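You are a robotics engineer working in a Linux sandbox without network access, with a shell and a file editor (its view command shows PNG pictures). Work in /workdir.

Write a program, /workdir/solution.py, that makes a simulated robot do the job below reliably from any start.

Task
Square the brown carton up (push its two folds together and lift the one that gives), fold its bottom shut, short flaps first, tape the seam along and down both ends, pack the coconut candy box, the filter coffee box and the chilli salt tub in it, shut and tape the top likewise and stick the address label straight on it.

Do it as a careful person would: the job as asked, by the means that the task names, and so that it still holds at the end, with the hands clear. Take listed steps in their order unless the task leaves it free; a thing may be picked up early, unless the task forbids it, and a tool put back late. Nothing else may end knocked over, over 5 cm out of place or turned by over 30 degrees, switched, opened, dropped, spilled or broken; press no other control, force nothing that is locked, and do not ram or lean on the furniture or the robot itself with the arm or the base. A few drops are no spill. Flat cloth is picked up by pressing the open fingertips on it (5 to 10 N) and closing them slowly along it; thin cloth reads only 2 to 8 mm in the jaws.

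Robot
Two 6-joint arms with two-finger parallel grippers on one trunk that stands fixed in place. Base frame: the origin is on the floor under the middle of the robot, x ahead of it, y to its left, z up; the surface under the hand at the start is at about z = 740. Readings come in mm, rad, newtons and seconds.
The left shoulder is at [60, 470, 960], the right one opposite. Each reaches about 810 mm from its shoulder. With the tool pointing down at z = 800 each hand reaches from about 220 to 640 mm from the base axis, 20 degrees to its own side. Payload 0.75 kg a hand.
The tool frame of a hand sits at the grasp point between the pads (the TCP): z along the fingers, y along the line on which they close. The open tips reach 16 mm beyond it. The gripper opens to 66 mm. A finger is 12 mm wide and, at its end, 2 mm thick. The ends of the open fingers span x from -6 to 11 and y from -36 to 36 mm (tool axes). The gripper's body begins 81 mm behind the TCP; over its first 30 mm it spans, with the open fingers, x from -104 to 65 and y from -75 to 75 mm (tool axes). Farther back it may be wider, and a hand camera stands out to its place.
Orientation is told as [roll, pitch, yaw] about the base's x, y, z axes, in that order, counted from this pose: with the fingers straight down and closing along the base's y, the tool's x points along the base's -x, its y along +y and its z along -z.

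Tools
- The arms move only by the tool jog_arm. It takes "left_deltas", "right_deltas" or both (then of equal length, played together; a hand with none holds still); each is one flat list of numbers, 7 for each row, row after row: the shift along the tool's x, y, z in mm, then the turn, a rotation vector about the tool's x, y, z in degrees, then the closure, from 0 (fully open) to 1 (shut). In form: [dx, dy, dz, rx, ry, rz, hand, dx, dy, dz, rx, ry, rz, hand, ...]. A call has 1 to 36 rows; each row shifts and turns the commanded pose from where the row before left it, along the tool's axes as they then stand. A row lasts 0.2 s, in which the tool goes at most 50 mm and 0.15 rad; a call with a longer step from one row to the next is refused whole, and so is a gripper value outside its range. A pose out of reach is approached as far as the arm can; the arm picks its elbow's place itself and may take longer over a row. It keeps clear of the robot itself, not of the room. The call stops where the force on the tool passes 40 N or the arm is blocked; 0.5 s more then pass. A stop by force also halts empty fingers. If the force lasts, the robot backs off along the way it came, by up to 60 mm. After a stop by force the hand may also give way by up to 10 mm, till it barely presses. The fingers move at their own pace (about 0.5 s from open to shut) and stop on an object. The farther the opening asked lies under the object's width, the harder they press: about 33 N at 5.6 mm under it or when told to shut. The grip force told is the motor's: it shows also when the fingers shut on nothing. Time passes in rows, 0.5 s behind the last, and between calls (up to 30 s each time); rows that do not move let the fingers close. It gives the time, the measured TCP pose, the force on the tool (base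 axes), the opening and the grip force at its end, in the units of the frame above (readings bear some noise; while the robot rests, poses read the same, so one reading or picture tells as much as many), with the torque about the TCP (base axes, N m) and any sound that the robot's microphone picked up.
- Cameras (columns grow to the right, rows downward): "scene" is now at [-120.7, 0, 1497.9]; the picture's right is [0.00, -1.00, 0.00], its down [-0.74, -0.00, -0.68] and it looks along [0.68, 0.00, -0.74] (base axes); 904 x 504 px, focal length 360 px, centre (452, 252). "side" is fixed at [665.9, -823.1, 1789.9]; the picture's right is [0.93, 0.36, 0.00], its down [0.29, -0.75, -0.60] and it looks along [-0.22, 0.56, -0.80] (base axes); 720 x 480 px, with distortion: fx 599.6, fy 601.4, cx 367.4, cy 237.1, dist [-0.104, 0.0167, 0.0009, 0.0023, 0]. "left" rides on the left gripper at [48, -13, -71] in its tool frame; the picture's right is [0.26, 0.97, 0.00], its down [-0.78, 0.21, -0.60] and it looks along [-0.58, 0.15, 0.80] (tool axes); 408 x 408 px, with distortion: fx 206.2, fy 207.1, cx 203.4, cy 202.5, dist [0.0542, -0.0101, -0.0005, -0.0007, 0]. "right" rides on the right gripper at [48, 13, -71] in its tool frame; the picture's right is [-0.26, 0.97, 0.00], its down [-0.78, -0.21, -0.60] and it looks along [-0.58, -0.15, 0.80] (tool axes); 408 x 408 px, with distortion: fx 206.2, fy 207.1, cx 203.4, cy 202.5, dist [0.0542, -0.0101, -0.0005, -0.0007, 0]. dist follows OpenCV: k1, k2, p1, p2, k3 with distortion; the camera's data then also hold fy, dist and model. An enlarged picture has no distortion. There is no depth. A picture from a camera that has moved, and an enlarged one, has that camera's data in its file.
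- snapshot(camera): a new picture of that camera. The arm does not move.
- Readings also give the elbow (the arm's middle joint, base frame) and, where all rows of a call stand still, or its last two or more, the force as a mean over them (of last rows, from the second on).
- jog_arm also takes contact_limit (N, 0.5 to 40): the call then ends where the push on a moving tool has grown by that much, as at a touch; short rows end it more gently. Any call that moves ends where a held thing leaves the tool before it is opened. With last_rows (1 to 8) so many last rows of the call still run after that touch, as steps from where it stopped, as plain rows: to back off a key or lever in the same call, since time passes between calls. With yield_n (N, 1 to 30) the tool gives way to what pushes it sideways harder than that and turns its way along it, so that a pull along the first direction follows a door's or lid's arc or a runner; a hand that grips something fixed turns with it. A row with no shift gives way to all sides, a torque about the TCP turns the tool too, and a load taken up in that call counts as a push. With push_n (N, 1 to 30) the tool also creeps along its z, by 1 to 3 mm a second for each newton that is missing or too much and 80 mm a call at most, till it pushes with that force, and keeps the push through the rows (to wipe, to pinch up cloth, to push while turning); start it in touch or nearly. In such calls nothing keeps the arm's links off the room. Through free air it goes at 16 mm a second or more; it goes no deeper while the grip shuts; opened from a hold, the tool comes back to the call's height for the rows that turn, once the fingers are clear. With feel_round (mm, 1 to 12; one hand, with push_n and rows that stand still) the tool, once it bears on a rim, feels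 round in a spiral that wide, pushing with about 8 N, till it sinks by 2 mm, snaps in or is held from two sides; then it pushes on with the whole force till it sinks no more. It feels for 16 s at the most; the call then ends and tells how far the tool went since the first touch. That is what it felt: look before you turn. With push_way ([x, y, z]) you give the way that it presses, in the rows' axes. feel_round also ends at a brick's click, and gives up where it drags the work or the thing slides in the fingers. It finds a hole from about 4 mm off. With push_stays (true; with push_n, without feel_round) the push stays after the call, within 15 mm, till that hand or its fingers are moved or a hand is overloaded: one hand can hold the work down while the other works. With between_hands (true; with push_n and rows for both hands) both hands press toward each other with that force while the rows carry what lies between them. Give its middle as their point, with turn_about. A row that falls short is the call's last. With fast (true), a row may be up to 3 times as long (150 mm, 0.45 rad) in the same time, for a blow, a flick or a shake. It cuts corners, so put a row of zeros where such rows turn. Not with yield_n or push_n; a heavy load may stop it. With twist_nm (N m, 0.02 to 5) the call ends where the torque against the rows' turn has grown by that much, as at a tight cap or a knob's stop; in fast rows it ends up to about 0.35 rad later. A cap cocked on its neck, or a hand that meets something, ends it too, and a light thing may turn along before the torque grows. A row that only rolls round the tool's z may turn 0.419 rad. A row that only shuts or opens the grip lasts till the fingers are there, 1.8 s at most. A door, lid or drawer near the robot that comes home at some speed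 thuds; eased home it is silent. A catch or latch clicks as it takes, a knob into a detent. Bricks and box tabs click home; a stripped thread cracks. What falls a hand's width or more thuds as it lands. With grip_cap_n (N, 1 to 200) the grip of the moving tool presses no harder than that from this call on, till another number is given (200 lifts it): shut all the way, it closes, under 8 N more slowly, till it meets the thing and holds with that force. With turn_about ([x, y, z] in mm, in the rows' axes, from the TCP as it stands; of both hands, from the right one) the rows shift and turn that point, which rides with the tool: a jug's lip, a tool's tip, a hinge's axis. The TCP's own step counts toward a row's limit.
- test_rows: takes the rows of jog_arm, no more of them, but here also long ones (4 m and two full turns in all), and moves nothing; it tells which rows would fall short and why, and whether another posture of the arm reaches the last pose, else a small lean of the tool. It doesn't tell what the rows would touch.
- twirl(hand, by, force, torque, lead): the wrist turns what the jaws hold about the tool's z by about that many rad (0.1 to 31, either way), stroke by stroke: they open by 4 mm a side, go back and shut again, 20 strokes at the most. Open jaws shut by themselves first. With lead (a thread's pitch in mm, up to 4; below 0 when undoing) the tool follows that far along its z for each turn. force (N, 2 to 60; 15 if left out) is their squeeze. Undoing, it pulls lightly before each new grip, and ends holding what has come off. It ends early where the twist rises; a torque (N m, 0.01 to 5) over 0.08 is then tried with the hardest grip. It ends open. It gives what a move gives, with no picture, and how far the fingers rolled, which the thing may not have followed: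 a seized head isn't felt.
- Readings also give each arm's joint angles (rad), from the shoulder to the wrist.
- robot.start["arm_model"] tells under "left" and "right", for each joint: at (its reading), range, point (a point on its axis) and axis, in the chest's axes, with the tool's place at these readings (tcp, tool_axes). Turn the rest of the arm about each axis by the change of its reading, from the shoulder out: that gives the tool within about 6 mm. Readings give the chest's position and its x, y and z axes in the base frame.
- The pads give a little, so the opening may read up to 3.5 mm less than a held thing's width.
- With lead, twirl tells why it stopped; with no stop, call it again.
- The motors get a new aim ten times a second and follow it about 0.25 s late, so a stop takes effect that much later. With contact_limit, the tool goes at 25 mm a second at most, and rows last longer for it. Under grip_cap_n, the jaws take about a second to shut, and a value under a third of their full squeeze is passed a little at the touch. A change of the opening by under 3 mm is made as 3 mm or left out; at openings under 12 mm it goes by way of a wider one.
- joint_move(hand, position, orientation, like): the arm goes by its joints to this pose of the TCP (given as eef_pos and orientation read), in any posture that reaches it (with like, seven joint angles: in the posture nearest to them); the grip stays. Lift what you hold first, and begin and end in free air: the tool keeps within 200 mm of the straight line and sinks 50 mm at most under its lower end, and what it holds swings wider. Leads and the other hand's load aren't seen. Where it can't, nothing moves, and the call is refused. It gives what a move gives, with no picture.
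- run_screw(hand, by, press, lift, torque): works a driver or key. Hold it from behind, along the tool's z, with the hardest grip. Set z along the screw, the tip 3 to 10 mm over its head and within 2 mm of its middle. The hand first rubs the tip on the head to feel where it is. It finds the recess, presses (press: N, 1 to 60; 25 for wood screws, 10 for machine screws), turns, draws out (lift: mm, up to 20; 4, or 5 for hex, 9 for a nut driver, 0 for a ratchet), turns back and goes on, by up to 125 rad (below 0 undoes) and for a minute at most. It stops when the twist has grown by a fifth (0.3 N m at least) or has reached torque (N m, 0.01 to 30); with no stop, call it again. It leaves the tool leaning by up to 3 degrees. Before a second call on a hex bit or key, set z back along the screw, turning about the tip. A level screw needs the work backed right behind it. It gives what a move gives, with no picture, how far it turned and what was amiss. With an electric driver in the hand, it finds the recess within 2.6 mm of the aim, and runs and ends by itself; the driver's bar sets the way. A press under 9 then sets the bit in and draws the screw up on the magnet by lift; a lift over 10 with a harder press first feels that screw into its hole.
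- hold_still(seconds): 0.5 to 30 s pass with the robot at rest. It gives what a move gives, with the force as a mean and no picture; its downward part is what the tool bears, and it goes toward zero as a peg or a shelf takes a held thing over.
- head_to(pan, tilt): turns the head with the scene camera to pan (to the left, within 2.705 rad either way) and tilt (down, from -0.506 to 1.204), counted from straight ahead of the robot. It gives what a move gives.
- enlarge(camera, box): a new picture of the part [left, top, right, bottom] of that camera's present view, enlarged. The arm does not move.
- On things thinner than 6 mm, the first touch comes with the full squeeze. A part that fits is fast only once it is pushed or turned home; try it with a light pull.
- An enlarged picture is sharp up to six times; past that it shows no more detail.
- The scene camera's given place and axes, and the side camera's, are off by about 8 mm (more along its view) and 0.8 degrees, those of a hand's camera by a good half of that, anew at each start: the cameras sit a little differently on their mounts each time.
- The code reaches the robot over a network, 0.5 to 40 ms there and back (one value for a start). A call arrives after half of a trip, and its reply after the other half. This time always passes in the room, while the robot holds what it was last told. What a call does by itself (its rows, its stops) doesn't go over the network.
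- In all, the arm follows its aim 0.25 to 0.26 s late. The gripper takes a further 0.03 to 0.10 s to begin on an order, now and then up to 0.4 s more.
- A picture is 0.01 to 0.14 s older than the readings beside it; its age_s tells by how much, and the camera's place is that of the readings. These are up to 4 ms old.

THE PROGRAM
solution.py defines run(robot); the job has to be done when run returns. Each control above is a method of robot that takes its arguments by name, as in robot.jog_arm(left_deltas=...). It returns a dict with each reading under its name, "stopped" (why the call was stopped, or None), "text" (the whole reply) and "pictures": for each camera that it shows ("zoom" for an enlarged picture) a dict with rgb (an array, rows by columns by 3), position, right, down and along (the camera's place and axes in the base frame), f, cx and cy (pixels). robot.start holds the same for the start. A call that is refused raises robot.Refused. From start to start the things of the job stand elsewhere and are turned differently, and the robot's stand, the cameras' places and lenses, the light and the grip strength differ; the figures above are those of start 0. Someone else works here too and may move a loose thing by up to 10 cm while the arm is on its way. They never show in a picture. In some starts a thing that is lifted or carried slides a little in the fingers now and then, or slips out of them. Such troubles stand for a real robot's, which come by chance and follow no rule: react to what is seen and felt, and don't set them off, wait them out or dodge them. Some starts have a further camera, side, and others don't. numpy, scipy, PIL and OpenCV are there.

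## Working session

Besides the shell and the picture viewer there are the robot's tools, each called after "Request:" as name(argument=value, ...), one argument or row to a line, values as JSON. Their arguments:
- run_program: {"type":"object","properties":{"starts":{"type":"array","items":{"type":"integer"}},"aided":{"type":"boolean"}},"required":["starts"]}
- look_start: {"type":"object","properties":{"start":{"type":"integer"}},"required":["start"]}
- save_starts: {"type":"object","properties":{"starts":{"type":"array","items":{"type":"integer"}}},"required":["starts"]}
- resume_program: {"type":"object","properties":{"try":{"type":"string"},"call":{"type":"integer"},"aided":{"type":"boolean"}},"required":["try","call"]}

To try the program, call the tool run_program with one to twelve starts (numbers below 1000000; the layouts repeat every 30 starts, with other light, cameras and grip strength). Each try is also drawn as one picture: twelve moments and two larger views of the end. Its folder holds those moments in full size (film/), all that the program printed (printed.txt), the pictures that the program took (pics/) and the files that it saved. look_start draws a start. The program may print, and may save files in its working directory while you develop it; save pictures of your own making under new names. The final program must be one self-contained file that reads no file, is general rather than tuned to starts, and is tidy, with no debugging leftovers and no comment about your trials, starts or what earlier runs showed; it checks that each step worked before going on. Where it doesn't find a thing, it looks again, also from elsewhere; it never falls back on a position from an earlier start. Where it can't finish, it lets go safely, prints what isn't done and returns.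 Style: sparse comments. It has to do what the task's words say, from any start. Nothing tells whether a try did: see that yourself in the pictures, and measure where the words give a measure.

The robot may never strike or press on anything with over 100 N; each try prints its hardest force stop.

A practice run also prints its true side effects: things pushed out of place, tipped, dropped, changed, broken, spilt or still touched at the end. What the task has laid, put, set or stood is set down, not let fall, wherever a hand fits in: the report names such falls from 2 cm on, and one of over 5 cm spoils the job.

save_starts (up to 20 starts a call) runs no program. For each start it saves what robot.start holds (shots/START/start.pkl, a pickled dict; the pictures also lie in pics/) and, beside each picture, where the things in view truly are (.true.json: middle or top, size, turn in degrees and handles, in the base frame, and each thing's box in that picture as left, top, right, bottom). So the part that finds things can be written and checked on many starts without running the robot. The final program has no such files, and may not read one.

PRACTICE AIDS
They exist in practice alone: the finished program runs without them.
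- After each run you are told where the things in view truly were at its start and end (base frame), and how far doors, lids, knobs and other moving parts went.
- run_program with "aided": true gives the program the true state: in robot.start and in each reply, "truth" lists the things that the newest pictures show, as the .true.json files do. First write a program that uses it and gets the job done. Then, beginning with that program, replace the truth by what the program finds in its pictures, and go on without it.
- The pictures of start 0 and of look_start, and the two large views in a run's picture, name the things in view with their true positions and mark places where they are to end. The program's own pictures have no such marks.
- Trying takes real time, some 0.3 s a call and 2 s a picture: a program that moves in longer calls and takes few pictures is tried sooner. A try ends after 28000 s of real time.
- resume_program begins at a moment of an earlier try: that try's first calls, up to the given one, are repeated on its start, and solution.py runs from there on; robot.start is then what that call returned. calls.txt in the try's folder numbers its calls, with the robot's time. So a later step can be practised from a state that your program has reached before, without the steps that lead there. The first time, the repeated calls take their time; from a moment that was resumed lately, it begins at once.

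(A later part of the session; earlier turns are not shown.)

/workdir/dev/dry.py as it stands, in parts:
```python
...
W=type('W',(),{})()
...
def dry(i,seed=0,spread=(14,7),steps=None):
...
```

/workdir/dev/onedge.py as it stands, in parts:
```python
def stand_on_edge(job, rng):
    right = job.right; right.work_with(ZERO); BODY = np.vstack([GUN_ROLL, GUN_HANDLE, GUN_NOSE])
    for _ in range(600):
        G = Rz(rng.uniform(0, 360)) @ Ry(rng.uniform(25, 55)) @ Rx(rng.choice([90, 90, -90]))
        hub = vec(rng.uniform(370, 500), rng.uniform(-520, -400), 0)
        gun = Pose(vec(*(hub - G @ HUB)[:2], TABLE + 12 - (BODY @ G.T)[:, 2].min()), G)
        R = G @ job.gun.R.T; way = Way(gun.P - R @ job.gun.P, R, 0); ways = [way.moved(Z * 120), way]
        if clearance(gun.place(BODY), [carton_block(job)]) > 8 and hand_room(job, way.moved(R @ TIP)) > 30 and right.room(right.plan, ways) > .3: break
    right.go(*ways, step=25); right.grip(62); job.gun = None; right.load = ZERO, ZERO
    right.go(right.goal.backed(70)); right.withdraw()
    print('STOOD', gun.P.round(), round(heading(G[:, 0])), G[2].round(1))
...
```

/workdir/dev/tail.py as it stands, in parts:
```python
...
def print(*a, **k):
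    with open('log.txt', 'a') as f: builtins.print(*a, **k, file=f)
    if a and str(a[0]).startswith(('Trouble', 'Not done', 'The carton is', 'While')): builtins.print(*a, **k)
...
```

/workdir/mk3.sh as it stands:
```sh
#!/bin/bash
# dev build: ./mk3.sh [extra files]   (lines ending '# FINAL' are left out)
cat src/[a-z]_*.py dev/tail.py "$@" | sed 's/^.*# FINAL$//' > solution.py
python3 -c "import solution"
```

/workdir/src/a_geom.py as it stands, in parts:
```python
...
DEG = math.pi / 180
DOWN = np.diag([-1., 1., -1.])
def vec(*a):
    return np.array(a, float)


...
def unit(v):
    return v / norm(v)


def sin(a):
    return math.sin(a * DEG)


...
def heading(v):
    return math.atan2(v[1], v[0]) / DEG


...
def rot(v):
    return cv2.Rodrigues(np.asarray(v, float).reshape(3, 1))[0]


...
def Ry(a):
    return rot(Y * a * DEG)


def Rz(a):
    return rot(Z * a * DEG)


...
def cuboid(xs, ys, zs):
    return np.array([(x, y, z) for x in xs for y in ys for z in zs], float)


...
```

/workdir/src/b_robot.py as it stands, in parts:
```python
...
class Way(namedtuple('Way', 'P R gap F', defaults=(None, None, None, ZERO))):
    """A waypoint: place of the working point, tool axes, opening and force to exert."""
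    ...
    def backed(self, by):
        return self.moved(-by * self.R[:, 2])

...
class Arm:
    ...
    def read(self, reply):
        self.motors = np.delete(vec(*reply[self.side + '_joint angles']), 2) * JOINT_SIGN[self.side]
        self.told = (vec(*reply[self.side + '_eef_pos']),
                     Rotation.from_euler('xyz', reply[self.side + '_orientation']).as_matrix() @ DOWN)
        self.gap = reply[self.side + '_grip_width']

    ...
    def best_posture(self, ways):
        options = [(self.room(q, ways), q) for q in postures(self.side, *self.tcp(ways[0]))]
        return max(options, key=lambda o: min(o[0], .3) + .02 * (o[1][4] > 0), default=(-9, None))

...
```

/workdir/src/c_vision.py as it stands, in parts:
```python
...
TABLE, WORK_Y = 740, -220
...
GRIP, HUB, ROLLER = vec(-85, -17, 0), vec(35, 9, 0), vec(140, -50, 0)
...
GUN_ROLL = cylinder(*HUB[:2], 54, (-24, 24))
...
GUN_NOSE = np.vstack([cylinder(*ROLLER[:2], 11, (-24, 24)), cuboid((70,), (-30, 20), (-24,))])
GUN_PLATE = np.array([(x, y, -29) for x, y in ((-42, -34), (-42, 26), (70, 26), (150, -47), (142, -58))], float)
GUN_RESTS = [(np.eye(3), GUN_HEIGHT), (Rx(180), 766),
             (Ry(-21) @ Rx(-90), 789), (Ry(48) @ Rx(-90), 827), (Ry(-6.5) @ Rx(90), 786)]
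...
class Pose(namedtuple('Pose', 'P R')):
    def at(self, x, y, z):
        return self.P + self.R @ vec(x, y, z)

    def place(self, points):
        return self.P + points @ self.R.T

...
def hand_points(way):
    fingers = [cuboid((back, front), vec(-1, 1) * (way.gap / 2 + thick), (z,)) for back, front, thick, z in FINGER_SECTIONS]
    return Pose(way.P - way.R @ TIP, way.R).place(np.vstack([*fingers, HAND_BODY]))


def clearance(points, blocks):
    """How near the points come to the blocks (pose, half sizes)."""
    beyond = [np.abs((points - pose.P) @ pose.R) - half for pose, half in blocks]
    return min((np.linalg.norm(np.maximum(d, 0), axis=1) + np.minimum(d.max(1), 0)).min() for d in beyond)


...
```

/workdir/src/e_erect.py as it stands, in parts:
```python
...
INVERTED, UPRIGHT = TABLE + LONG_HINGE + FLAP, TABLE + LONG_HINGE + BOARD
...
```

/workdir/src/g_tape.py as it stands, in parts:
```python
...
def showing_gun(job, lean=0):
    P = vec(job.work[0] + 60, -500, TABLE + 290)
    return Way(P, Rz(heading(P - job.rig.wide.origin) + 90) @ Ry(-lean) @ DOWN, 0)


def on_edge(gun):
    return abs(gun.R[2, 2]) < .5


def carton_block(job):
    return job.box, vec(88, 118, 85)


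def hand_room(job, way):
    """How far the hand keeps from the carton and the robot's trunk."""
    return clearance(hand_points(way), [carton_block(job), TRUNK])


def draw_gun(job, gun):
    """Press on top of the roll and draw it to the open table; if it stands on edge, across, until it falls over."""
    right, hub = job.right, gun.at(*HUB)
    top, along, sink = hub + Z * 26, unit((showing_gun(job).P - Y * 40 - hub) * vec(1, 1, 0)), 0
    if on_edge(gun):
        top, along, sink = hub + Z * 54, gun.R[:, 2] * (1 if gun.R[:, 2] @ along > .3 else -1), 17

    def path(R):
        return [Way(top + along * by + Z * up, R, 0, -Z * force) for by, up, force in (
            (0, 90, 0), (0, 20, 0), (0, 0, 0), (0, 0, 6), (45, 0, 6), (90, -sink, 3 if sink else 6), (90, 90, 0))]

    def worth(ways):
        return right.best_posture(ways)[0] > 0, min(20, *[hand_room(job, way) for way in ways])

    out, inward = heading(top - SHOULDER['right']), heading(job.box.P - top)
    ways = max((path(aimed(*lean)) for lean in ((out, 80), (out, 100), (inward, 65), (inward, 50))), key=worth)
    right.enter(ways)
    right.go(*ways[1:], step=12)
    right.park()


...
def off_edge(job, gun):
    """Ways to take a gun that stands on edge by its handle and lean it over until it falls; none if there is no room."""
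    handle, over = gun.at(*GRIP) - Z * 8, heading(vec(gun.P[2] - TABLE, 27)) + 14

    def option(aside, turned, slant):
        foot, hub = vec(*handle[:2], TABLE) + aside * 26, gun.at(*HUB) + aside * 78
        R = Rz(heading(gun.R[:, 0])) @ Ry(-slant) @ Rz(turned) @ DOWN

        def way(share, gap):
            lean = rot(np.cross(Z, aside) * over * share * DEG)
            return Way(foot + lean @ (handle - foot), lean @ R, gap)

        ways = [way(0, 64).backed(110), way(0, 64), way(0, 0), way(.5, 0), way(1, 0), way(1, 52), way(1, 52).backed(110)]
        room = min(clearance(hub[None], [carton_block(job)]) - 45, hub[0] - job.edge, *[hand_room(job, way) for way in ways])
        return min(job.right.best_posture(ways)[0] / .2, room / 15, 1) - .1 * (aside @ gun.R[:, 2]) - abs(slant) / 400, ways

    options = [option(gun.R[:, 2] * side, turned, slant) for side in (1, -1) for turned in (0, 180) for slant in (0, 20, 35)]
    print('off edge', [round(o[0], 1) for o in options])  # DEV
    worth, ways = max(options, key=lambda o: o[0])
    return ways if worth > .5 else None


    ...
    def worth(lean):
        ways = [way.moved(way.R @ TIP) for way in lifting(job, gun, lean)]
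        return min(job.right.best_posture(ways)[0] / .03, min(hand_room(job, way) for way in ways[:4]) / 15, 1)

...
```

Request:
run_program(
  starts=[4,29,14,8],
  aided=true,
)

```text
start 4: the program ran to its end; ended at 688 s after 496 calls; force stops 0; side effects: none; picture: runs/126_start4/film.png
truly, at the start (base frame, mm): brown carton middle [392.0, -100.0, 742.0], turned -73.0 degrees; coconut candy box middle [481.0, 194.0, 757.0], turned 91.0 degrees; brown carton inside top [349.0, -113.0, 823.0], turned -73.0 degrees; filter coffee box middle [352.0, 166.0, 760.0], turned -31.0 degrees; chilli salt tub middle [423.0, 313.0, 763.0], turned -132.0 degrees; address label middle [592.0, 202.0, 815.0], turned -71.0 degrees; brown carton left wall middle [383.0, -71.0, 748.0], turned to 2.0 degrees (shut 90.0, open 0.0); brown carton left bottom flap middle [299.0, -97.0, 748.0], turned to 0.0 degrees (shut 90.0, open 0.0); brown carton front bottom flap middle [305.0, -127.0, 742.0], turned to 0.0 degrees (shut 90.0, open 0.0); brown carton left top flap middle [467.0, -46.0, 748.0], turned to 0.0 degrees (shut 90.0, open 0.0); brown carton front top flap middle [479.0, -73.0, 742.0], turned to 0.0 degrees (shut 90.0, open 0.0); brown carton back wall middle [439.0, -253.0, 751.0], turned to 178.0 degrees (shut 90.0, open 0.0); brown carton back bottom flap middle [351.0, -280.0, 751.0], turned to 0.0 degrees (shut 90.0, open 0.0); label feeder middle [617.0, 211.0, 777.0], turned -71.0 degrees; brown carton back top flap middle [526.0, -226.0, 751.0], turned to 0.0 degrees (shut 90.0, open 0.0)
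truly, at the end (base frame, mm): brown carton middle [283.0, -190.0, 871.0], turned -88.0 degrees; coconut candy box middle [481.0, 194.0, 757.0], turned 91.0 degrees; brown carton inside top [365.0, -187.0, 916.0], turned -88.0 degrees; filter coffee box middle [352.0, 166.0, 760.0], turned -31.0 degrees; chilli salt tub middle [423.0, 313.0, 763.0], turned -132.0 degrees; address label middle [592.0, 202.0, 815.0], turned -71.0 degrees; red tape gun middle [475.0, -491.0, 769.0], turned -4.0 degrees; brown carton right wall middle [369.0, -295.0, 871.0], turned to 92.3 degrees (shut 90.0, open 0.0); brown carton right bottom flap middle [366.0, -255.0, 916.0], turned to 93.8 degrees (shut 90.0, open 0.0); brown carton front bottom flap middle [324.0, -188.0, 922.0], turned to 90.3 degrees (shut 90.0, open 0.0); brown carton back bottom flap middle [406.0, -179.0, 922.0], turned to 90.3 degrees (shut 90.0, open 0.0); brown carton back wall middle [446.0, -177.0, 871.0], turned to 87.7 degrees (shut 90.0, open 0.0); brown carton back top flap middle [446.0, -177.0, 780.0], turned to 1.1 degrees (shut 90.0, open 0.0); brown carton front top flap middle [283.0, -190.0, 780.0], turned to -0.2 degrees (shut 90.0, open 0.0); brown carton left bottom flap middle [364.0, -112.0, 918.0], turned to 90.0 degrees (shut 90.0, open 0.0); brown carton left wall middle [361.0, -72.0, 871.0], turned to 92.3 degrees (shut 90.0, open 0.0)
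truly, parts that move: brown carton left wall turns from 90 (shut) to 0 (open) degrees: 2 at the start, 2 to 135 on the way, 92.3 at the end; brown carton left bottom flap turns from 90 (shut) to 0 (open) degrees: 0 at the start, 0 to 107.2 on the way, 90 at the end; brown carton front bottom flap turns from 90 (shut) to 0 (open) degrees: 0 at the start, -1.5 to 90.4 on the way, 90.3 at the end; brown carton left top flap turns from 90 (shut) to 0 (open) degrees: 0 at the start, 0 to 0 on the way, 0 at the end; brown carton front top flap turns from 90 (shut) to 0 (open) degrees: 0 at the start, -0.5 to 0.9 on the way, -0.2 at the end; brown carton back wall turns from 90 (shut) to 0 (open) degrees: 178 at the start, 45 to 178 on the way, 87.7 at the end; brown carton back bottom flap turns from 90 (shut) to 0 (open) degrees: 0 at the start, -1.5 to 90.7 on the way, 90.3 at the end; brown carton back top flap turns from 90 (shut) to 0 (open) degrees: 0 at the start, 0 to 1.4 on the way, 1.1 at the end

start 29: the program ran to its end; ended at 747 s after 531 calls; force stops 0; side effects: none; picture: runs/126_start29/film.png
truly, at the start (base frame, mm): brown carton middle [387.0, -74.0, 742.0], turned -76.0 degrees; coconut candy box middle [374.0, 114.0, 757.0], turned 177.0 degrees; brown carton inside top [344.0, -85.0, 823.0], turned -76.0 degrees; filter coffee box middle [495.0, 301.0, 760.0], turned -157.0 degrees; chilli salt tub middle [333.0, 241.0, 763.0], turned -171.0 degrees; address label middle [539.0, 176.0, 815.0], turned -87.0 degrees; brown carton left bottom flap middle [295.0, -66.0, 748.0], turned to 0.0 degrees (shut 90.0, open 0.0); brown carton front bottom flap middle [298.0, -96.0, 742.0], turned to 0.0 degrees (shut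 90.0, open 0.0); brown carton left wall middle [380.0, -45.0, 748.0], turned to 2.0 degrees (shut 90.0, open 0.0); brown carton back bottom flap middle [337.0, -252.0, 751.0], turned to 0.0 degrees (shut 90.0, open 0.0); brown carton back wall middle [425.0, -230.0, 751.0], turned to 178.0 degrees (shut 90.0, open 0.0); brown carton left top flap middle [465.0, -24.0, 748.0], turned to 0.0 degrees (shut 90.0, open 0.0); brown carton front top flap middle [476.0, -52.0, 742.0], turned to 0.0 degrees (shut 90.0, open 0.0); brown carton back top flap middle [514.0, -208.0, 751.0], turned to 0.0 degrees (shut 90.0, open 0.0); label feeder middle [565.0, 177.0, 777.0], turned -87.0 degrees
truly, at the end (base frame, mm): brown carton middle [283.0, -203.0, 871.0], turned -88.0 degrees; coconut candy box middle [374.0, 114.0, 757.0], turned 177.0 degrees; brown carton inside top [365.0, -200.0, 916.0], turned -88.0 degrees; filter coffee box middle [495.0, 301.0, 760.0], turned -157.0 degrees; chilli salt tub middle [333.0, 241.0, 763.0], turned -171.0 degrees; address label middle [539.0, 176.0, 815.0], turned -87.0 degrees; red tape gun middle [498.0, -501.0, 769.0], turned 18.0 degrees; brown carton right wall middle [369.0, -311.0, 871.0], turned to 90.7 degrees (shut 90.0, open 0.0); brown carton right bottom flap middle [366.0, -270.0, 918.0], turned to 90.0 degrees (shut 90.0, open 0.0); brown carton back bottom flap middle [406.0, -197.0, 922.0], turned to 90.3 degrees (shut 90.0, open 0.0); brown carton back wall middle [446.0, -195.0, 871.0], turned to 89.3 degrees (shut 90.0, open 0.0); brown carton front bottom flap middle [324.0, -202.0, 922.0], turned to 90.3 degrees (shut 90.0, open 0.0); brown carton back top flap middle [446.0, -195.0, 780.0], turned to 1.0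 degrees (shut 90.0, open 0.0); brown carton front top flap middle [283.0, -203.0, 780.0], turned to 0.1 degrees (shut 90.0, open 0.0); brown carton left bottom flap middle [363.0, -128.0, 918.0], turned to 90.0 degrees (shut 90.0, open 0.0)
truly, parts that move: brown carton left bottom flap turns from 90 (shut) to 0 (open) degrees: 0 at the start, 0 to 105.9 on the way, 90 at the end; brown carton front bottom flap turns from 90 (shut) to 0 (open) degrees: 0 at the start, 0 to 90.3 on the way, 90.3 at the end; brown carton left wall turns from 90 (shut) to 0 (open) degrees: 2 at the start, 2 to 135 on the way, 90.7 at the end; brown carton back bottom flap turns from 90 (shut) to 0 (open) degrees: 0 at the start, 0 to 90.4 on the way, 90.3 at the end; brown carton back wall turns from 90 (shut) to 0 (open) degrees: 178 at the start, 45 to 178 on the way, 89.3 at the end; brown carton left top flap turns from 90 (shut) to 0 (open) degrees: 0 at the start, 0 to 0 on the way, -0 at the end; brown carton front top flap turns from 90 (shut) to 0 (open) degrees: 0 at the start, -0.5 to 1.1 on the way, 0.1 at the end; brown carton back top flap turns from 90 (shut) to 0 (open) degrees: 0 at the start, -0.8 to 1.6 on the way, 1 at the end

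start 14: the program ran to its end; ended at 685 s after 499 calls; force stops 0; side effects: none; picture: runs/126_start14/film.png
truly, at the start (base frame, mm): brown carton middle [400.0, -70.0, 742.0], turned -90.0 degrees; coconut candy box middle [340.0, 151.0, 757.0], turned -47.0 degrees; brown carton inside top [355.0, -70.0, 823.0], turned -90.0 degrees; filter coffee box middle [300.0, 336.0, 760.0], turned 100.0 degrees; chilli salt tub middle [428.0, 280.0, 763.0], turned 5.0 degrees; address label middle [505.0, 210.0, 815.0], turned -90.0 degrees; brown carton left bottom flap middle [313.0, -40.0, 748.0], turned to 0.0 degrees (shut 90.0, open 0.0); brown carton front bottom flap middle [309.0, -70.0, 742.0], turned to 0.0 degrees (shut 90.0, open 0.0); brown carton left wall middle [400.0, -40.0, 748.0], turned to 2.0 degrees (shut 90.0, open 0.0); brown carton back bottom flap middle [309.0, -230.0, 751.0], turned to 0.0 degrees (shut 90.0, open 0.0); brown carton back wall middle [400.0, -230.0, 751.0], turned to 178.0 degrees (shut 90.0, open 0.0); brown carton right bottom flap middle [313.0, -260.0, 745.0], turned to -0.0 degrees (shut 90.0, open 0.0); brown carton left top flap middle [487.0, -40.0, 748.0], turned to 0.0 degrees (shut 90.0, open 0.0); brown carton front top flap middle [491.0, -70.0, 742.0], turned to 0.0 degrees (shut 90.0, open 0.0); brown carton right wall middle [400.0, -260.0, 745.0], turned to 2.0 degrees (shut 90.0, open 0.0); brown carton back top flap middle [491.0, -230.0, 751.0], turned to 0.0 degrees (shut 90.0, open 0.0)
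truly, at the end (base frame, mm): brown carton middle [282.0, -218.0, 871.0], turned -92.0 degrees; coconut candy box middle [340.0, 151.0, 757.0], turned -47.0 degrees; brown carton inside top [364.0, -221.0, 916.0], turned -92.0 degrees; filter coffee box middle [300.0, 336.0, 760.0], turned 100.0 degrees; chilli salt tub middle [428.0, 280.0, 763.0], turned 5.0 degrees; address label middle [505.0, 210.0, 815.0], turned -90.0 degrees; red tape gun middle [409.0, -488.0, 769.0], turned 12.0 degrees; brown carton right wall middle [360.0, -333.0, 871.0], turned to 90.2 degrees (shut 90.0, open 0.0); brown carton right top flap middle [360.0, -333.0, 784.0], turned to -0.0 degrees (shut 90.0, open 0.0); brown carton right bottom flap middle [361.0, -292.0, 914.0], turned to 95.9 degrees (shut 90.0, open 0.0); brown carton front bottom flap middle [323.0, -220.0, 922.0], turned to 90.3 degrees (shut 90.0, open 0.0); brown carton back bottom flap middle [405.0, -222.0, 922.0], turned to 90.3 degrees (shut 90.0, open 0.0); brown carton back wall middle [446.0, -223.0, 871.0], turned to 89.8 degrees (shut 90.0, open 0.0); brown carton front top flap middle [282.0, -218.0, 780.0], turned to -0.2 degrees (shut 90.0, open 0.0); brown carton back top flap middle [445.0, -223.0, 780.0], turned to 1.1 degrees (shut 90.0, open 0.0); brown carton left bottom flap middle [366.0, -150.0, 918.0], turned to 90.0 degrees (shut 90.0, open 0.0)
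truly, parts that move: brown carton left bottom flap turns from 90 (shut) to 0 (open) degrees: 0 at the start, 0 to 106 on the way, 90 at the end; brown carton front bottom flap turns from 90 (shut) to 0 (open) degrees: 0 at the start, 0 to 90.3 on the way, 90.3 at the end; brown carton left wall turns from 90 (shut) to 0 (open) degrees: 2 at the start, 2 to 135 on the way, 90.2 at the end; brown carton back bottom flap turns from 90 (shut) to 0 (open) degrees: 0 at the start, 0 to 90.7 on the way, 90.3 at the end; brown carton back wall turns from 90 (shut) to 0 (open) degrees: 178 at the start, 45 to 178 on the way, 89.8 at the end; brown carton right bottom flap turns from 90 (shut) to 0 (open) degrees: -0 at the start, -0 to 160.2 on the way, 95.9 at the end; brown carton left top flap turns from 90 (shut) to 0 (open) degrees: 0 at the start, 0 to 0 on the way, -0 at the end; brown carton front top flap turns from 90 (shut) to 0 (open) degrees: 0 at the start, -1.2 to 1.2 on the way, -0.2 at the end

start 8: the program ran to its end; ended at 661 s after 476 calls; force stops 0; side effects: none; picture: runs/126_start8/film.png
truly, at the start (base frame, mm): coconut candy box middle [340.0, 183.0, 757.0], turned -98.0 degrees; brown carton inside top [405.0, -70.0, 823.0], turned -90.0 degrees; filter coffee box middle [407.0, 370.0, 760.0], turned 150.0 degrees; chilli salt tub middle [477.0, 95.0, 763.0], turned -31.0 degrees; address label middle [555.0, 210.0, 815.0], turned -90.0 degrees; brown carton left bottom flap middle [363.0, -40.0, 748.0], turned to 0.0 degrees (shut 90.0, open 0.0); brown carton front bottom flap middle [359.0, -70.0, 742.0], turned to 0.0 degrees (shut 90.0, open 0.0); label feeder middle [581.0, 210.0, 777.0], turned -90.0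 degrees; brown carton left wall middle [450.0, -40.0, 748.0], turned to 2.0 degrees (shut 90.0, open 0.0); brown carton back bottom flap middle [359.0, -230.0, 751.0], turned to 0.0 degrees (shut 90.0, open 0.0); brown carton back wall middle [450.0, -230.0, 751.0], turned to 178.0 degrees (shut 90.0, open 0.0); brown carton right bottom flap middle [363.0, -260.0, 745.0], turned to -0.0 degrees (shut 90.0, open 0.0); brown carton left top flap middle [537.0, -40.0, 748.0], turned to 0.0 degrees (shut 90.0, open 0.0); brown carton front top flap middle [541.0, -70.0, 742.0], turned to 0.0 degrees (shut 90.0, open 0.0); brown carton right wall middle [450.0, -260.0, 745.0], turned to 2.0 degrees (shut 90.0, open 0.0); brown carton back top flap middle [541.0, -230.0, 751.0], turned to 0.0 degrees (shut 90.0, open 0.0)
truly, at the end (base frame, mm): brown carton middle [233.0, -145.0, 871.0], turned -121.0 degrees; coconut candy box middle [340.0, 183.0, 757.0], turned -98.0 degrees; brown carton inside top [303.0, -188.0, 916.0], turned -121.0 degrees; filter coffee box middle [407.0, 370.0, 760.0], turned 150.0 degrees; chilli salt tub middle [477.0, 95.0, 763.0], turned -31.0 degrees; address label middle [555.0, 210.0, 815.0], turned -90.0 degrees; red tape gun middle [463.0, -489.0, 769.0], turned 10.0 degrees; brown carton right wall middle [246.0, -282.0, 871.0], turned to 91.3 degrees (shut 90.0, open 0.0); brown carton back wall middle [375.0, -228.0, 871.0], turned to 88.7 degrees (shut 90.0, open 0.0); brown carton right bottom flap middle [266.0, -247.0, 915.0], turned to 94.8 degrees (shut 90.0, open 0.0); brown carton right top flap middle [245.0, -282.0, 784.0], turned to -0.0 degrees (shut 90.0, open 0.0); brown carton back top flap middle [374.0, -227.0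, 780.0], turned to 1.6 degrees (shut 90.0, open 0.0); brown carton back bottom flap middle [340.0, -206.0, 922.0], turned to 90.3 degrees (shut 90.0, open 0.0); brown carton front bottom flap middle [268.0, -167.0, 922.0], turned to 90.3 degrees (shut 90.0, open 0.0); brown carton left bottom flap middle [342.0, -126.0, 918.0], turned to 90.0 degrees (shut 90.0, open 0.0); brown carton front top flap middle [233.0, -145.0, 780.0], turned to -0.1 degrees (shut 90.0, open 0.0)
truly, parts that move: brown carton left bottom flap turns from 90 (shut) to 0 (open) degrees: 0 at the start, 0 to 106.2 on the way, 90 at the end; brown carton front bottom flap turns from 90 (shut) to 0 (open) degrees: 0 at the start, 0 to 90.3 on the way, 90.3 at the end; brown carton left wall turns from 90 (shut) to 0 (open) degrees: 2 at the start, 2 to 135 on the way, 91.3 at the end; brown carton back bottom flap turns from 90 (shut) to 0 (open) degrees: 0 at the start, 0 to 90.9 on the way, 90.3 at the end; brown carton back wall turns from 90 (shut) to 0 (open) degrees: 178 at the start, 45 to 178 on the way, 88.7 at the end; brown carton right bottom flap turns from 90 (shut) to 0 (open) degrees: -0 at the start, -0 to 158.7 on the way, 94.8 at the end; brown carton left top flap turns from 90 (shut) to 0 (open) degrees: 0 at the start, 0 to 0 on the way, -0 at the end; brown carton front top flap turns from 90 (shut) to 0 (open) degrees: 0 at the start, -0.5 to 0.5 on the way, -0.1 at the end
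```

```bash
cd /workdir; for f in runs/126_*/log.txt; do echo "== $f"; grep -h "STOOD\|gun room\|off edge\|Trouble\|Not done\|ALL BACK\|While\|^back\|STOP\|SHORT" $f | cut -c1-150; done
```

```text
== runs/126_start14/log.txt
gun room 15 1 [0 0 1]
back [-5.95 2.222 0] 1.0
gun room 15 1 [0 0 1]
STOOD [416 -519 905] 93 [-0.8 0.6 0]
gun room 15 1 [0.1 1 0]
off edge [np.float64(-0.5), np.float64(-45.2), np.float64(-45.2), np.float64(-0.6), np.float64(-45.2), np.float64(-45.2), np.float64(-2.6), np.float64
gun room 15 1 [0 0 1]
back [-6.98 2.071 0] 0.5
gun room 15 1 [0 0 1]
STOOD [415 -525 891] 83 [-0.6 0.8 0]
gun room 15 1 [0 0 -1]
back [-10.82 -1.673 0] 2.0
gun room 15 1 [0 0 1]
STOOD [444 -510 897] 43 [-0.7 0.7 0]
gun room 15 1 [0.1 1 0]
off edge [np.float64(0.9), np.float64(0.8), np.float64(0.0), np.float64(0.9), np.float64(0.8), np.float64(-0.7), np.float64(-0.9), np.float64(-3.2), n
gun room 15 1 [0.4 -0.9 0]
off edge [np.float64(-3.5), np.float64(-4.2), np.float64(-6.7), np.float64(-4.4), np.float64(-9.2), np.float64(-7.9), np.float64(1.1), np.float64(-3.5
gun room 15 1 [0 0 1]
back [-5.427 2.067 0] 0.25
gun room 15 1 [0 0 1]
STOOD [393 -516 905] 88 [-0.8 0.6 0]
gun room 15 1 [0 0 -1]
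back [-10.71 -1.103 0] 2.0
ALL BACK | true [364 -221 871] -2.0 tilt 90 wall 90.2 bot [90, 90, 90, 96] top [1, 0, 0, 0]
== runs/126_start29/log.txt
STOP 188 stopped in row 4 (right hand): the held thing left the tool; the commanded pose is now the measured one
gun room 15 1 [0 0 1]
back [2.048 -0.2027 0] -0.5000000000000142
gun room 15 1 [0 0 1]
STOOD [468 -441 868] 97 [-0.4 0.9 0]
gun room 15 1 [0.1 1 0]
off edge [np.float64(-45.1), np.float64(-45.2), np.float64(-45.2), np.float64(-45.1), np.float64(-45.2), np.float64(-45.2), np.float64(-0.3), np.float
gun room -18 1 [0.4 -0.9 0]
off edge [np.float64(-45.1), np.float64(-45.2), np.float64(-45.2), np.float64(-45.1), np.float64(-45.2), np.float64(-45.2), np.float64(-44.9), np.floa
gun room -18 1 [0 0 -1]
back [-6.721 -4.457 0] -0.2500000000000142
gun room 15 1 [0 0 1]
STOOD [453 -497 899] 8 [-0.7 0.7 0]
gun room 15 1 [0.1 1 0]
off edge [np.float64(0.9), np.float64(0.4), np.float64(-2.3), np.float64(-0.2), np.float64(-2.4), np.float64(-2.3), np.float64(-3.8), np.float64(-3.8)
gun room -18 1 [0 0 1]
back [0.9693 -0.3747 0] -0.5000000000000142
gun room 15 1 [0 0 1]
STOOD [413 -454 889] 80 [-0.6 0.8 0]
gun room 15 1 [0.1 1 0]
off edge [np.float64(0.6), np.float64(0.8), np.float64(0.8), np.float64(0.6), np.float64(0.8), np.float64(0.8), np.float64(-3.5), np.float64(-4.7), np
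gun room 15 1 [0.4 -0.9 0]
off edge [np.float64(-4.0), np.float64(-7.8), np.float64(-8.3), np.float64(-8.2), np.float64(-8.0), np.float64(-8.4), np.float64(1.1), np.float64(1.0)
gun room 15 1 [0 0 1]
back [-4.496 -1.319 0] -1.5000000000000142
gun room 15 1 [0 0 1]
STOOD [501 -511 905] 97 [-0.8 0.6 0]
gun room 15 1 [0.1 1 0]
off edge [np.float64(-45.1), np.float64(-45.2), np.float64(-45.2), np.float64(-45.1), np.float64(-45.2), np.float64(-45.2), np.float64(-0.3), np.float
gun room 15 -300.0 [0.4 -0.9 0]
off edge [np.float64(-45.1), np.float64(-45.2), np.float64(-45.2), np.float64(-45.1), np.float64(-45.2), np.float64(-45.2), np.float64(-44.9), np.floa
gun room -18 1 [0 0 -1]
back [-4.354 -5.193 0] 0.0
ALL BACK | true [365 -199 871] 2.0 tilt 90 wall 90.7 bot [90, 90, 90, 90] top [1, 0, 0, 0]
== runs/126_start4/log.txt
gun room 15 1 [0 0 1]
back [-2.317 1.598 0] -1.0
gun room 15 1 [0 0 1]
STOOD [441 -438 889] 113 [-0.6 0.8 0]
gun room 15 1 [0.1 1 0]
off edge [np.float64(-45.1), np.float64(-45.2), np.float64(-45.2), np.float64(-45.1), np.float64(-45.2), np.float64(-45.2), np.float64(-0.3), np.float
gun room 15 1 [0 0 1]
back [-6.973 1.149 0] -1.0
gun room 15 1 [0 0 1]
STOOD [462 -469 875] 64 [-0.5 0.9 0]
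gun room 15 1 [0.1 1 0]
off edge [np.float64(-0.1), np.float64(0.7), np.float64(0.8), np.float64(-0.1), np.float64(0.7), np.float64(0.8), np.float64(-0.9), np.float64(-3.3), 
gun room 15 1 [0 0 -1]
back [-10.05 1.197 0] 0.75
gun room 15 1 [0 0 1]
STOOD [444 -544 905] 97 [-0.8 0.6 0]
gun room 15 1 [0.1 1 0]
off edge [np.float64(-45.1), np.float64(-45.2), np.float64(-45.2), np.float64(-45.1), np.float64(-45.2), np.float64(-45.2), np.float64(-0.3), np.float
gun room 15 1 [0 0 1]
back [-8.219 1.149 0] -0.5
gun room 15 1 [0 0 1]
STOOD [481 -501 906] 72 [-0.8 0.6 0]
gun room 15 1 [0.1 1 0]
off edge [np.float64(-45.1), np.float64(-45.2), np.float64(-45.2), np.float64(-45.1), np.float64(-45.2), np.float64(-45.2), np.float64(-1.4), np.float
gun room 15 1 [0 0 1]
back [-7.084 2.29 0] -0.5
ALL BACK | true [365 -184 871] 2.0 tilt 90 wall 92.3 bot [90, 90, 90, 94] top [1, 0, 0, 0]
== runs/126_start8/log.txt
gun room 15 1 [0 0 1]
back [-4.959 -0.9079 0] -0.75
gun room 15 1 [0 0 1]
STOOD [461 -502 891] 72 [-0.6 0.8 0]
gun room 15 1 [0.1 1 0]
off edge [np.float64(-45.1), np.float64(-45.2), np.float64(0.2), np.float64(-45.1), np.float64(-0.9), np.float64(0.2), np.float64(-0.3), np.float64(-1
gun room 15 1 [0.1 1 0]
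off edge [np.float64(0.1), np.float64(-0.3), np.float64(-0.3), np.float64(0.0), np.float64(-0.3), np.float64(-0.3), np.float64(-2.8), np.float64(-2.3)
gun room 15 1 [0 0 1]
back [-3.746 -1.462 0] -0.75
gun room 15 1 [0 0 1]
STOOD [433 -501 883] 82 [-0.6 0.8 0]
gun room 15 1 [0.1 1 0]
off edge [np.float64(-0.6), np.float64(-0.7), np.float64(-0.4), np.float64(-0.6), np.float64(-0.7), np.float64(-0.4), np.float64(-2.4), np.float64(-2.
gun room 15 1 [0 0 1]
back [-5.294 -3.172 0] -0.75
gun room 15 1 [0 0 1]
STOOD [464 -475 838] -56 [-0.7 -0.7 0]
gun room 15 1 [-0.7 -0.7 0]
off edge [np.float64(-45.1), np.float64(-45.2), np.float64(0.4), np.float64(-45.1), np.float64(-45.2), np.float64(0.1), np.float64(1.1), np.float64(-1
gun room 15 1 [0 0 1]
back [-6.115 -1.453 0] -0.75
gun room 15 1 [0 0 1]
STOOD [467 -481 838] -100 [-0.7 -0.7 0]
gun room -18 1 [0 0 -1]
back [-5.041 -2.842 0] 0.25
ALL BACK | true [304 -186 871] -31.0 tilt 90 wall 91.3 bot [90, 90, 90, 95] top [2, 0, 0, 0]
```

```bash
cd /workdir && python3 - <<'EOF'
import glob,os
from PIL import Image, ImageDraw
fs=[]
for d in sorted(glob.glob('runs/126_*')):
    l=sorted(glob.glob(d+'/stood*c.png')+glob.glob(d+'/laid*c.png'),key=os.path.getmtime)
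    l.sort(key=lambda f:(f.split('/')[-1].replace('stood','').replace('laid','')[0],'laid' in f,f))
    fs+=l
w,h,c=380,212,5
out=Image.new('RGB',(w*c,h*((len(fs)+c-1)//c)))
for i,f in enumerate(fs):
    im=Image.open(f).convert('RGB'); im.thumbnail((w,h)); ImageDraw.Draw(im).text((4,4),f[9:],fill='yellow'); out.paste(im,(i%c*w,i//c*h))
out.save('v/m.png')
EOF
grep -A22 "STOOD \[444 -510" runs/126_start14/log.txt | cut -c1-170
```

```text
STOOD [444 -510 897] 43 [-0.7 0.7 0]
  fit (70, 90, 70, 90) [364 -216.5 -2.5] 0.97 1.0 1.92
box [364 -216.5 -2.5] True (70, 90, 70, 90) | true [364 -221 871] -2.0 tilt 90 wall 90.2 bot [90, 90, 90, 96] top [1, 0, 0, 0]
fallen parts [364 -546] [5300 2.32e+04 200] 0.93
fallen parts [498 -509] [6000 2.65e+04 200] 0.94
fallen [0 0 0 0 27 0 0 0 0 31]
gun room 15 1 [0.1 1 0]
off edge [np.float64(0.9), np.float64(0.8), np.float64(0.0), np.float64(0.9), np.float64(0.8), np.float64(-0.7), np.float64(-0.9), np.float64(-3.2), np.float64(-6.1), np.
lay l [3 -1 -9] F[1 -1 -1] w66 r [-3 -1 -2] F[2 0 3] w62
lay l [3 -1 -9] F[1 0 0] w66 r [-3 0 -2] F[0 1 4] w34
lay l [3 -1 -9] F[-1 0 0] w66 r [-2 1 -3] F[-5 3 -1] w34
lay l [3 -1 -9] F[0 0 1] w66 r [-2 0 -4] F[-7 5 0] w34
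lay l [3 -1 -9] F[0 0 1] w66 r [-1 0 -3] F[-5 2 1] w52
lay l [3 -1 -9] F[0 0 0] w66 r [-1 1 -3] F[-10 8 0] w52
fallen parts [361 -496] [6800 3.93e+04 0] 0.87
fallen parts [361 -496] [-100 2.95e+04 0] 0.85
fallen parts [361 -496] [5400 2.91e+04 200] 0.9
fallen [0 0 40 25 31]
gun room 15 1 [0.4 -0.9 0]
off edge [np.float64(-3.5), np.float64(-4.2), np.float64(-6.7), np.float64(-4.4), np.float64(-9.2), np.float64(-7.9), np.float64(1.1), np.float64(-3.5), np.float64(-6.1),
lay l [3 -1 -9] F[0 -1 0] w66 r [-1 -2 -2] F[1 -1 4] w64
lay l [3 -1 -9] F[0 0 0] w66 r [-1 -2 -2] F[-2 0 2] w34
lay l [3 -1 -9] F[0 1 0] w66 r [-1 2 -2] F[-5 3 0] w34
```

View /workdir/v/m.png

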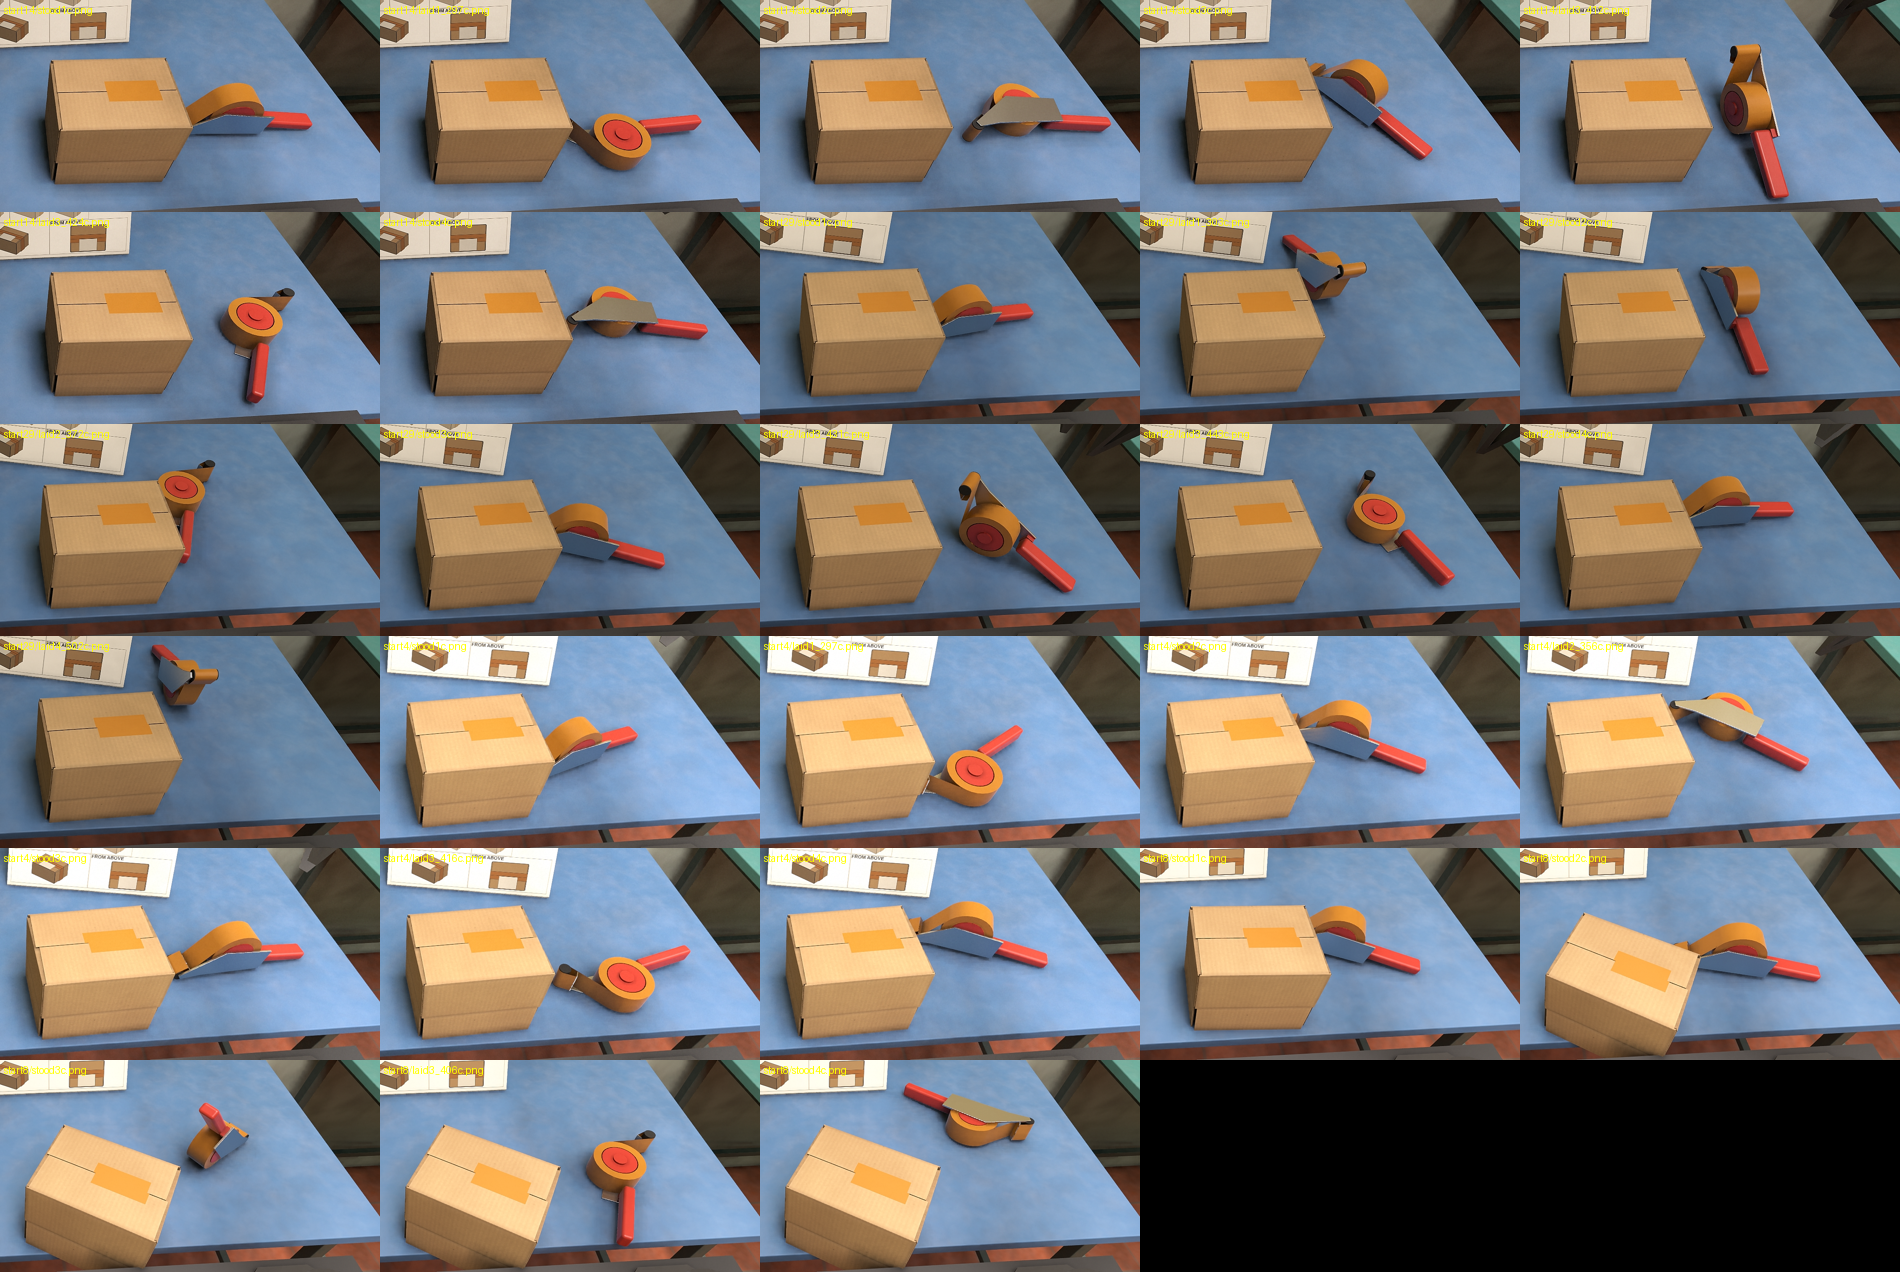

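```bash
cd /workdir && python3 - <<'EOF'
def sub(fn, old, new):
    s=open(fn).read(); assert s.count(old)==1,(fn,old,s.count(old)); open(fn,'w').write(s.replace(old,new))
sub('src/g_tape.py',"""        ways = [way(0, 64).backed(110), way(0, 64), way(0, 0), way(.5, 0), way(1, 0), way(1, 52), way(1, 52).backed(110)]
""","""        freed = Way(way(1, 0).P + aside * 26, R, 64)
        ways = [way(0, 64).backed(110), way(0, 64), way(0, 0), way(.5, 0), way(1, 0), way(1, 52), freed, freed.backed(90)]
""")
sub('src/g_tape.py',"    print('off edge', [round(o[0], 1) for o in options])  # DEV\n","    print('off edge', vec(*[o[0] for o in options]).round(1))  # DEV\n")
EOF
cat > dev/t_edge2.py <<'EOF'
import sys,collections; N=int(sys.argv[1]); sys.argv=sys.argv[:1]
exec(open('/workdir/dev/dry.py').read().split("if __name__")[0])
BODY=np.vstack([GUN_ROLL,cuboid(np.linspace(-153,-23,6),(-28,-6),(-16,16)),GUN_NOSE,GUN_PLATE])
STEPS=STEPS[:1]; SL=(-30,-15,0,20,35,50); table=[]
for n in range(N):
    dry(n%30); job=W.job; rng=np.random.default_rng(n)
    for _ in range(200):
        job.box=Pose(vec(*job.work[:2]+rng.uniform(-25,15,2),(INVERTED,UPRIGHT)[n//30%2]),Rz(rng.uniform(-12,12)))
        k=rng.choice([2,3,4]); hub=vec(rng.uniform(330,520),rng.uniform(-600,-400),0); rest,h=GUN_RESTS[k]; R=Rz(rng.uniform(0,360))@rest
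        gun=Pose(vec(*(hub-R@HUB)[:2],h),R); pts=gun.place(BODY)
        if clearance(pts,[carton_block(job)])>0 and pts[:,0].min()>job.edge-60: break
    handle, over = gun.at(*GRIP) - Z * 8, heading(vec(gun.P[2] - TABLE, 27)) + 14
    def option(aside, turned, slant):
        foot, hub = vec(*handle[:2], TABLE) + aside * 26, gun.at(*HUB) + aside * 78
        R = Rz(heading(gun.R[:, 0])) @ Ry(-slant) @ Rz(turned) @ DOWN
        def way(share, gap):
            lean = rot(np.cross(Z, aside) * over * share * DEG)
            return Way(foot + lean @ (handle - foot), lean @ R, gap)
        freed = Way(way(1, 0).P + aside * 26, R, 64)
        ways = [way(0, 64).backed(110), way(0, 64), way(0, 0), way(.5, 0), way(1, 0), way(1, 52), freed, freed.backed(90)]
        own=clearance(hand_points(ways[1]),[(Pose(gun.at(*HUB),gun.R@Rz(a)),vec(54,22,26)) for a in (0,45,90,135)]+[(Pose(gun.at(14,-4,-29),gun.R),vec(56,30,2))])
        return job.right.best_posture(ways)[0], clearance(hub[None], [carton_block(job)]) - 45, hub[0] - job.edge, min(hand_room(job, way) for way in ways), own, min(hand_points(w)[:,2].min() for w in ways)-TABLE
    table.append((k,np.array([[option(gun.R[:,2]*s,t,sl) for s in (1,-1) for t in (0,180)] for sl in SL])))
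for use in ((2,3,4),(2,3,4,5),(1,2,3,4,5),(0,1,2,3,4,5)):
  for lim in (.12,.04):
    st=collections.Counter()
    for k,T in table:
        T=T[list(use)]; st[int(k),bool(((T[...,0]>lim)&(T[...,1:4].min(-1)>9)&(T[...,4:].min(-1)>3)).any())]+=1
    print([SL[u] for u in use],lim,[(k,st[k,True],st[k,False]) for k in (2,3,4)])
for k in (2,3,4): print(k,'own',[round(min(T[i,:,4].min() for kk,T in table if kk==k)) for i in range(6)],'table',[round(min(T[i,:,5].min() for kk,T in table if kk==k)) for i in range(6)])
EOF
time python3 dev/t_edge2.py 150
```

```text
[0, 20, 35] 0.12 [(2, 35, 9), (3, 51, 8), (4, 34, 13)]
[0, 20, 35] 0.04 [(2, 36, 8), (3, 51, 8), (4, 35, 12)]
[0, 20, 35, 50] 0.12 [(2, 35, 9), (3, 51, 8), (4, 34, 13)]
[0, 20, 35, 50] 0.04 [(2, 36, 8), (3, 51, 8), (4, 35, 12)]
[-15, 0, 20, 35, 50] 0.12 [(2, 36, 8), (3, 55, 4), (4, 34, 13)]
[-15, 0, 20, 35, 50] 0.04 [(2, 38, 6), (3, 55, 4), (4, 35, 12)]
[-30, -15, 0, 20, 35, 50] 0.12 [(2, 36, 8), (3, 57, 2), (4, 34, 13)]
[-30, -15, 0, 20, 35, 50] 0.04 [(2, 38, 6), (3, 57, 2), (4, 35, 12)]
2 own [-11, -3, 27, 37, 42, 43] table [17, 17, 18, 17, 17, 6]
3 own [34, 35, 35, 36, 37, 37] table [129, 130, 130, 129, 129, 126]
4 own [-17, -8, 10, 40, 41, 42] table [6, 6, 7, 6, 6, -6]
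real	0m21.412s
user	0m21.404s
sys	0m0.108s
```

```bash
cd /workdir && python3 - <<'EOF'
s=open('src/g_tape.py').read()
a=s.index('def draw_gun'); b=s.index('    def worth(ways):\n        return right.best_posture(ways)[0] > 0')
s=s[:a]+'''def draw_gun(job, gun):
    """Press on top of the roll and draw it to the open table."""
    right, hub = job.right, gun.at(*HUB)
    top, along = hub + Z * (54 if on_edge(gun) else 26), unit((showing_gun(job).P - Y * 40 - hub) * vec(1, 1, 0))

    def path(R):
        return [Way(top + along * by + Z * up, R, 0, -Z * force)
                for by, up, force in ((0, 90, 0), (0, 20, 0), (0, 0, 0), (0, 0, 6), (90, 0, 6), (90, 90, 0))]

'''+s[b:]
open('src/g_tape.py','w').write(s)
EOF
cat > dev/t_edge3.py <<'EOF'
# how many draws until off_edge has an option (gun assumed to stay on edge, handle trailing)
import sys,collections; N=int(sys.argv[1]); sys.argv=sys.argv[:1]
exec(open('/workdir/dev/dry.py').read().split("if __name__")[0])
BODY=np.vstack([GUN_ROLL,cuboid(np.linspace(-153,-23,6),(-28,-6),(-16,16)),GUN_NOSE,GUN_PLATE])
STEPS=STEPS[:1]; stat=collections.Counter()
for n in range(N):
    dry(n%30); job=W.job; rng=np.random.default_rng(n)
    for _ in range(200):
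        job.box=Pose(vec(*job.work[:2]+rng.uniform(-25,15,2),(INVERTED,UPRIGHT)[n//30%2]),Rz(rng.uniform(-12,12)))
        k=int(rng.choice([2,3,4])); hub=vec(rng.uniform(300,560),rng.uniform(-620,-370),0); rest,h=GUN_RESTS[k]; yaw=rng.uniform(0,360); R=Rz(yaw)@rest
        gun=Pose(vec(*(hub-R@HUB)[:2],h),R); pts=gun.place(BODY)
        if clearance(pts,[carton_block(job)])>0 and pts[:,0].min()>job.edge-60: break
    for d in range(9):
        if off_edge(job,gun): break
        along=unit((showing_gun(job).P-Y*40-hub)*vec(1,1,0)); hub=hub+along*rng.uniform(50,85); yaw+=rng.uniform(5,25)*sin(heading(along)-yaw); R=Rz(yaw)@rest; gun=Pose(vec(*(hub-R@HUB)[:2],h),R)
    stat[d]+=1
    if d==8: print(k,hub.round(),round(yaw))
print(sorted(stat.items()))
EOF
time python3 dev/t_edge3.py 240
```

```text
2 [ 479. -515.    0.] 253
[(0, 186), (1, 29), (2, 14), (3, 8), (4, 1), (7, 1), (8, 1)]
real	0m23.333s
user	0m23.371s
sys	0m0.084s
```

```bash
cd /workdir && sed -i 's/rng.choice(\[90, 90, -90\])/rng.choice([90, 90, -90, -90])/; s/right.room(right.plan, ways) > .3/right.room(right.plan, ways) > .15/' dev/onedge.py && ./mk3.sh dev/onedge.py
```

```text
(no output)
```

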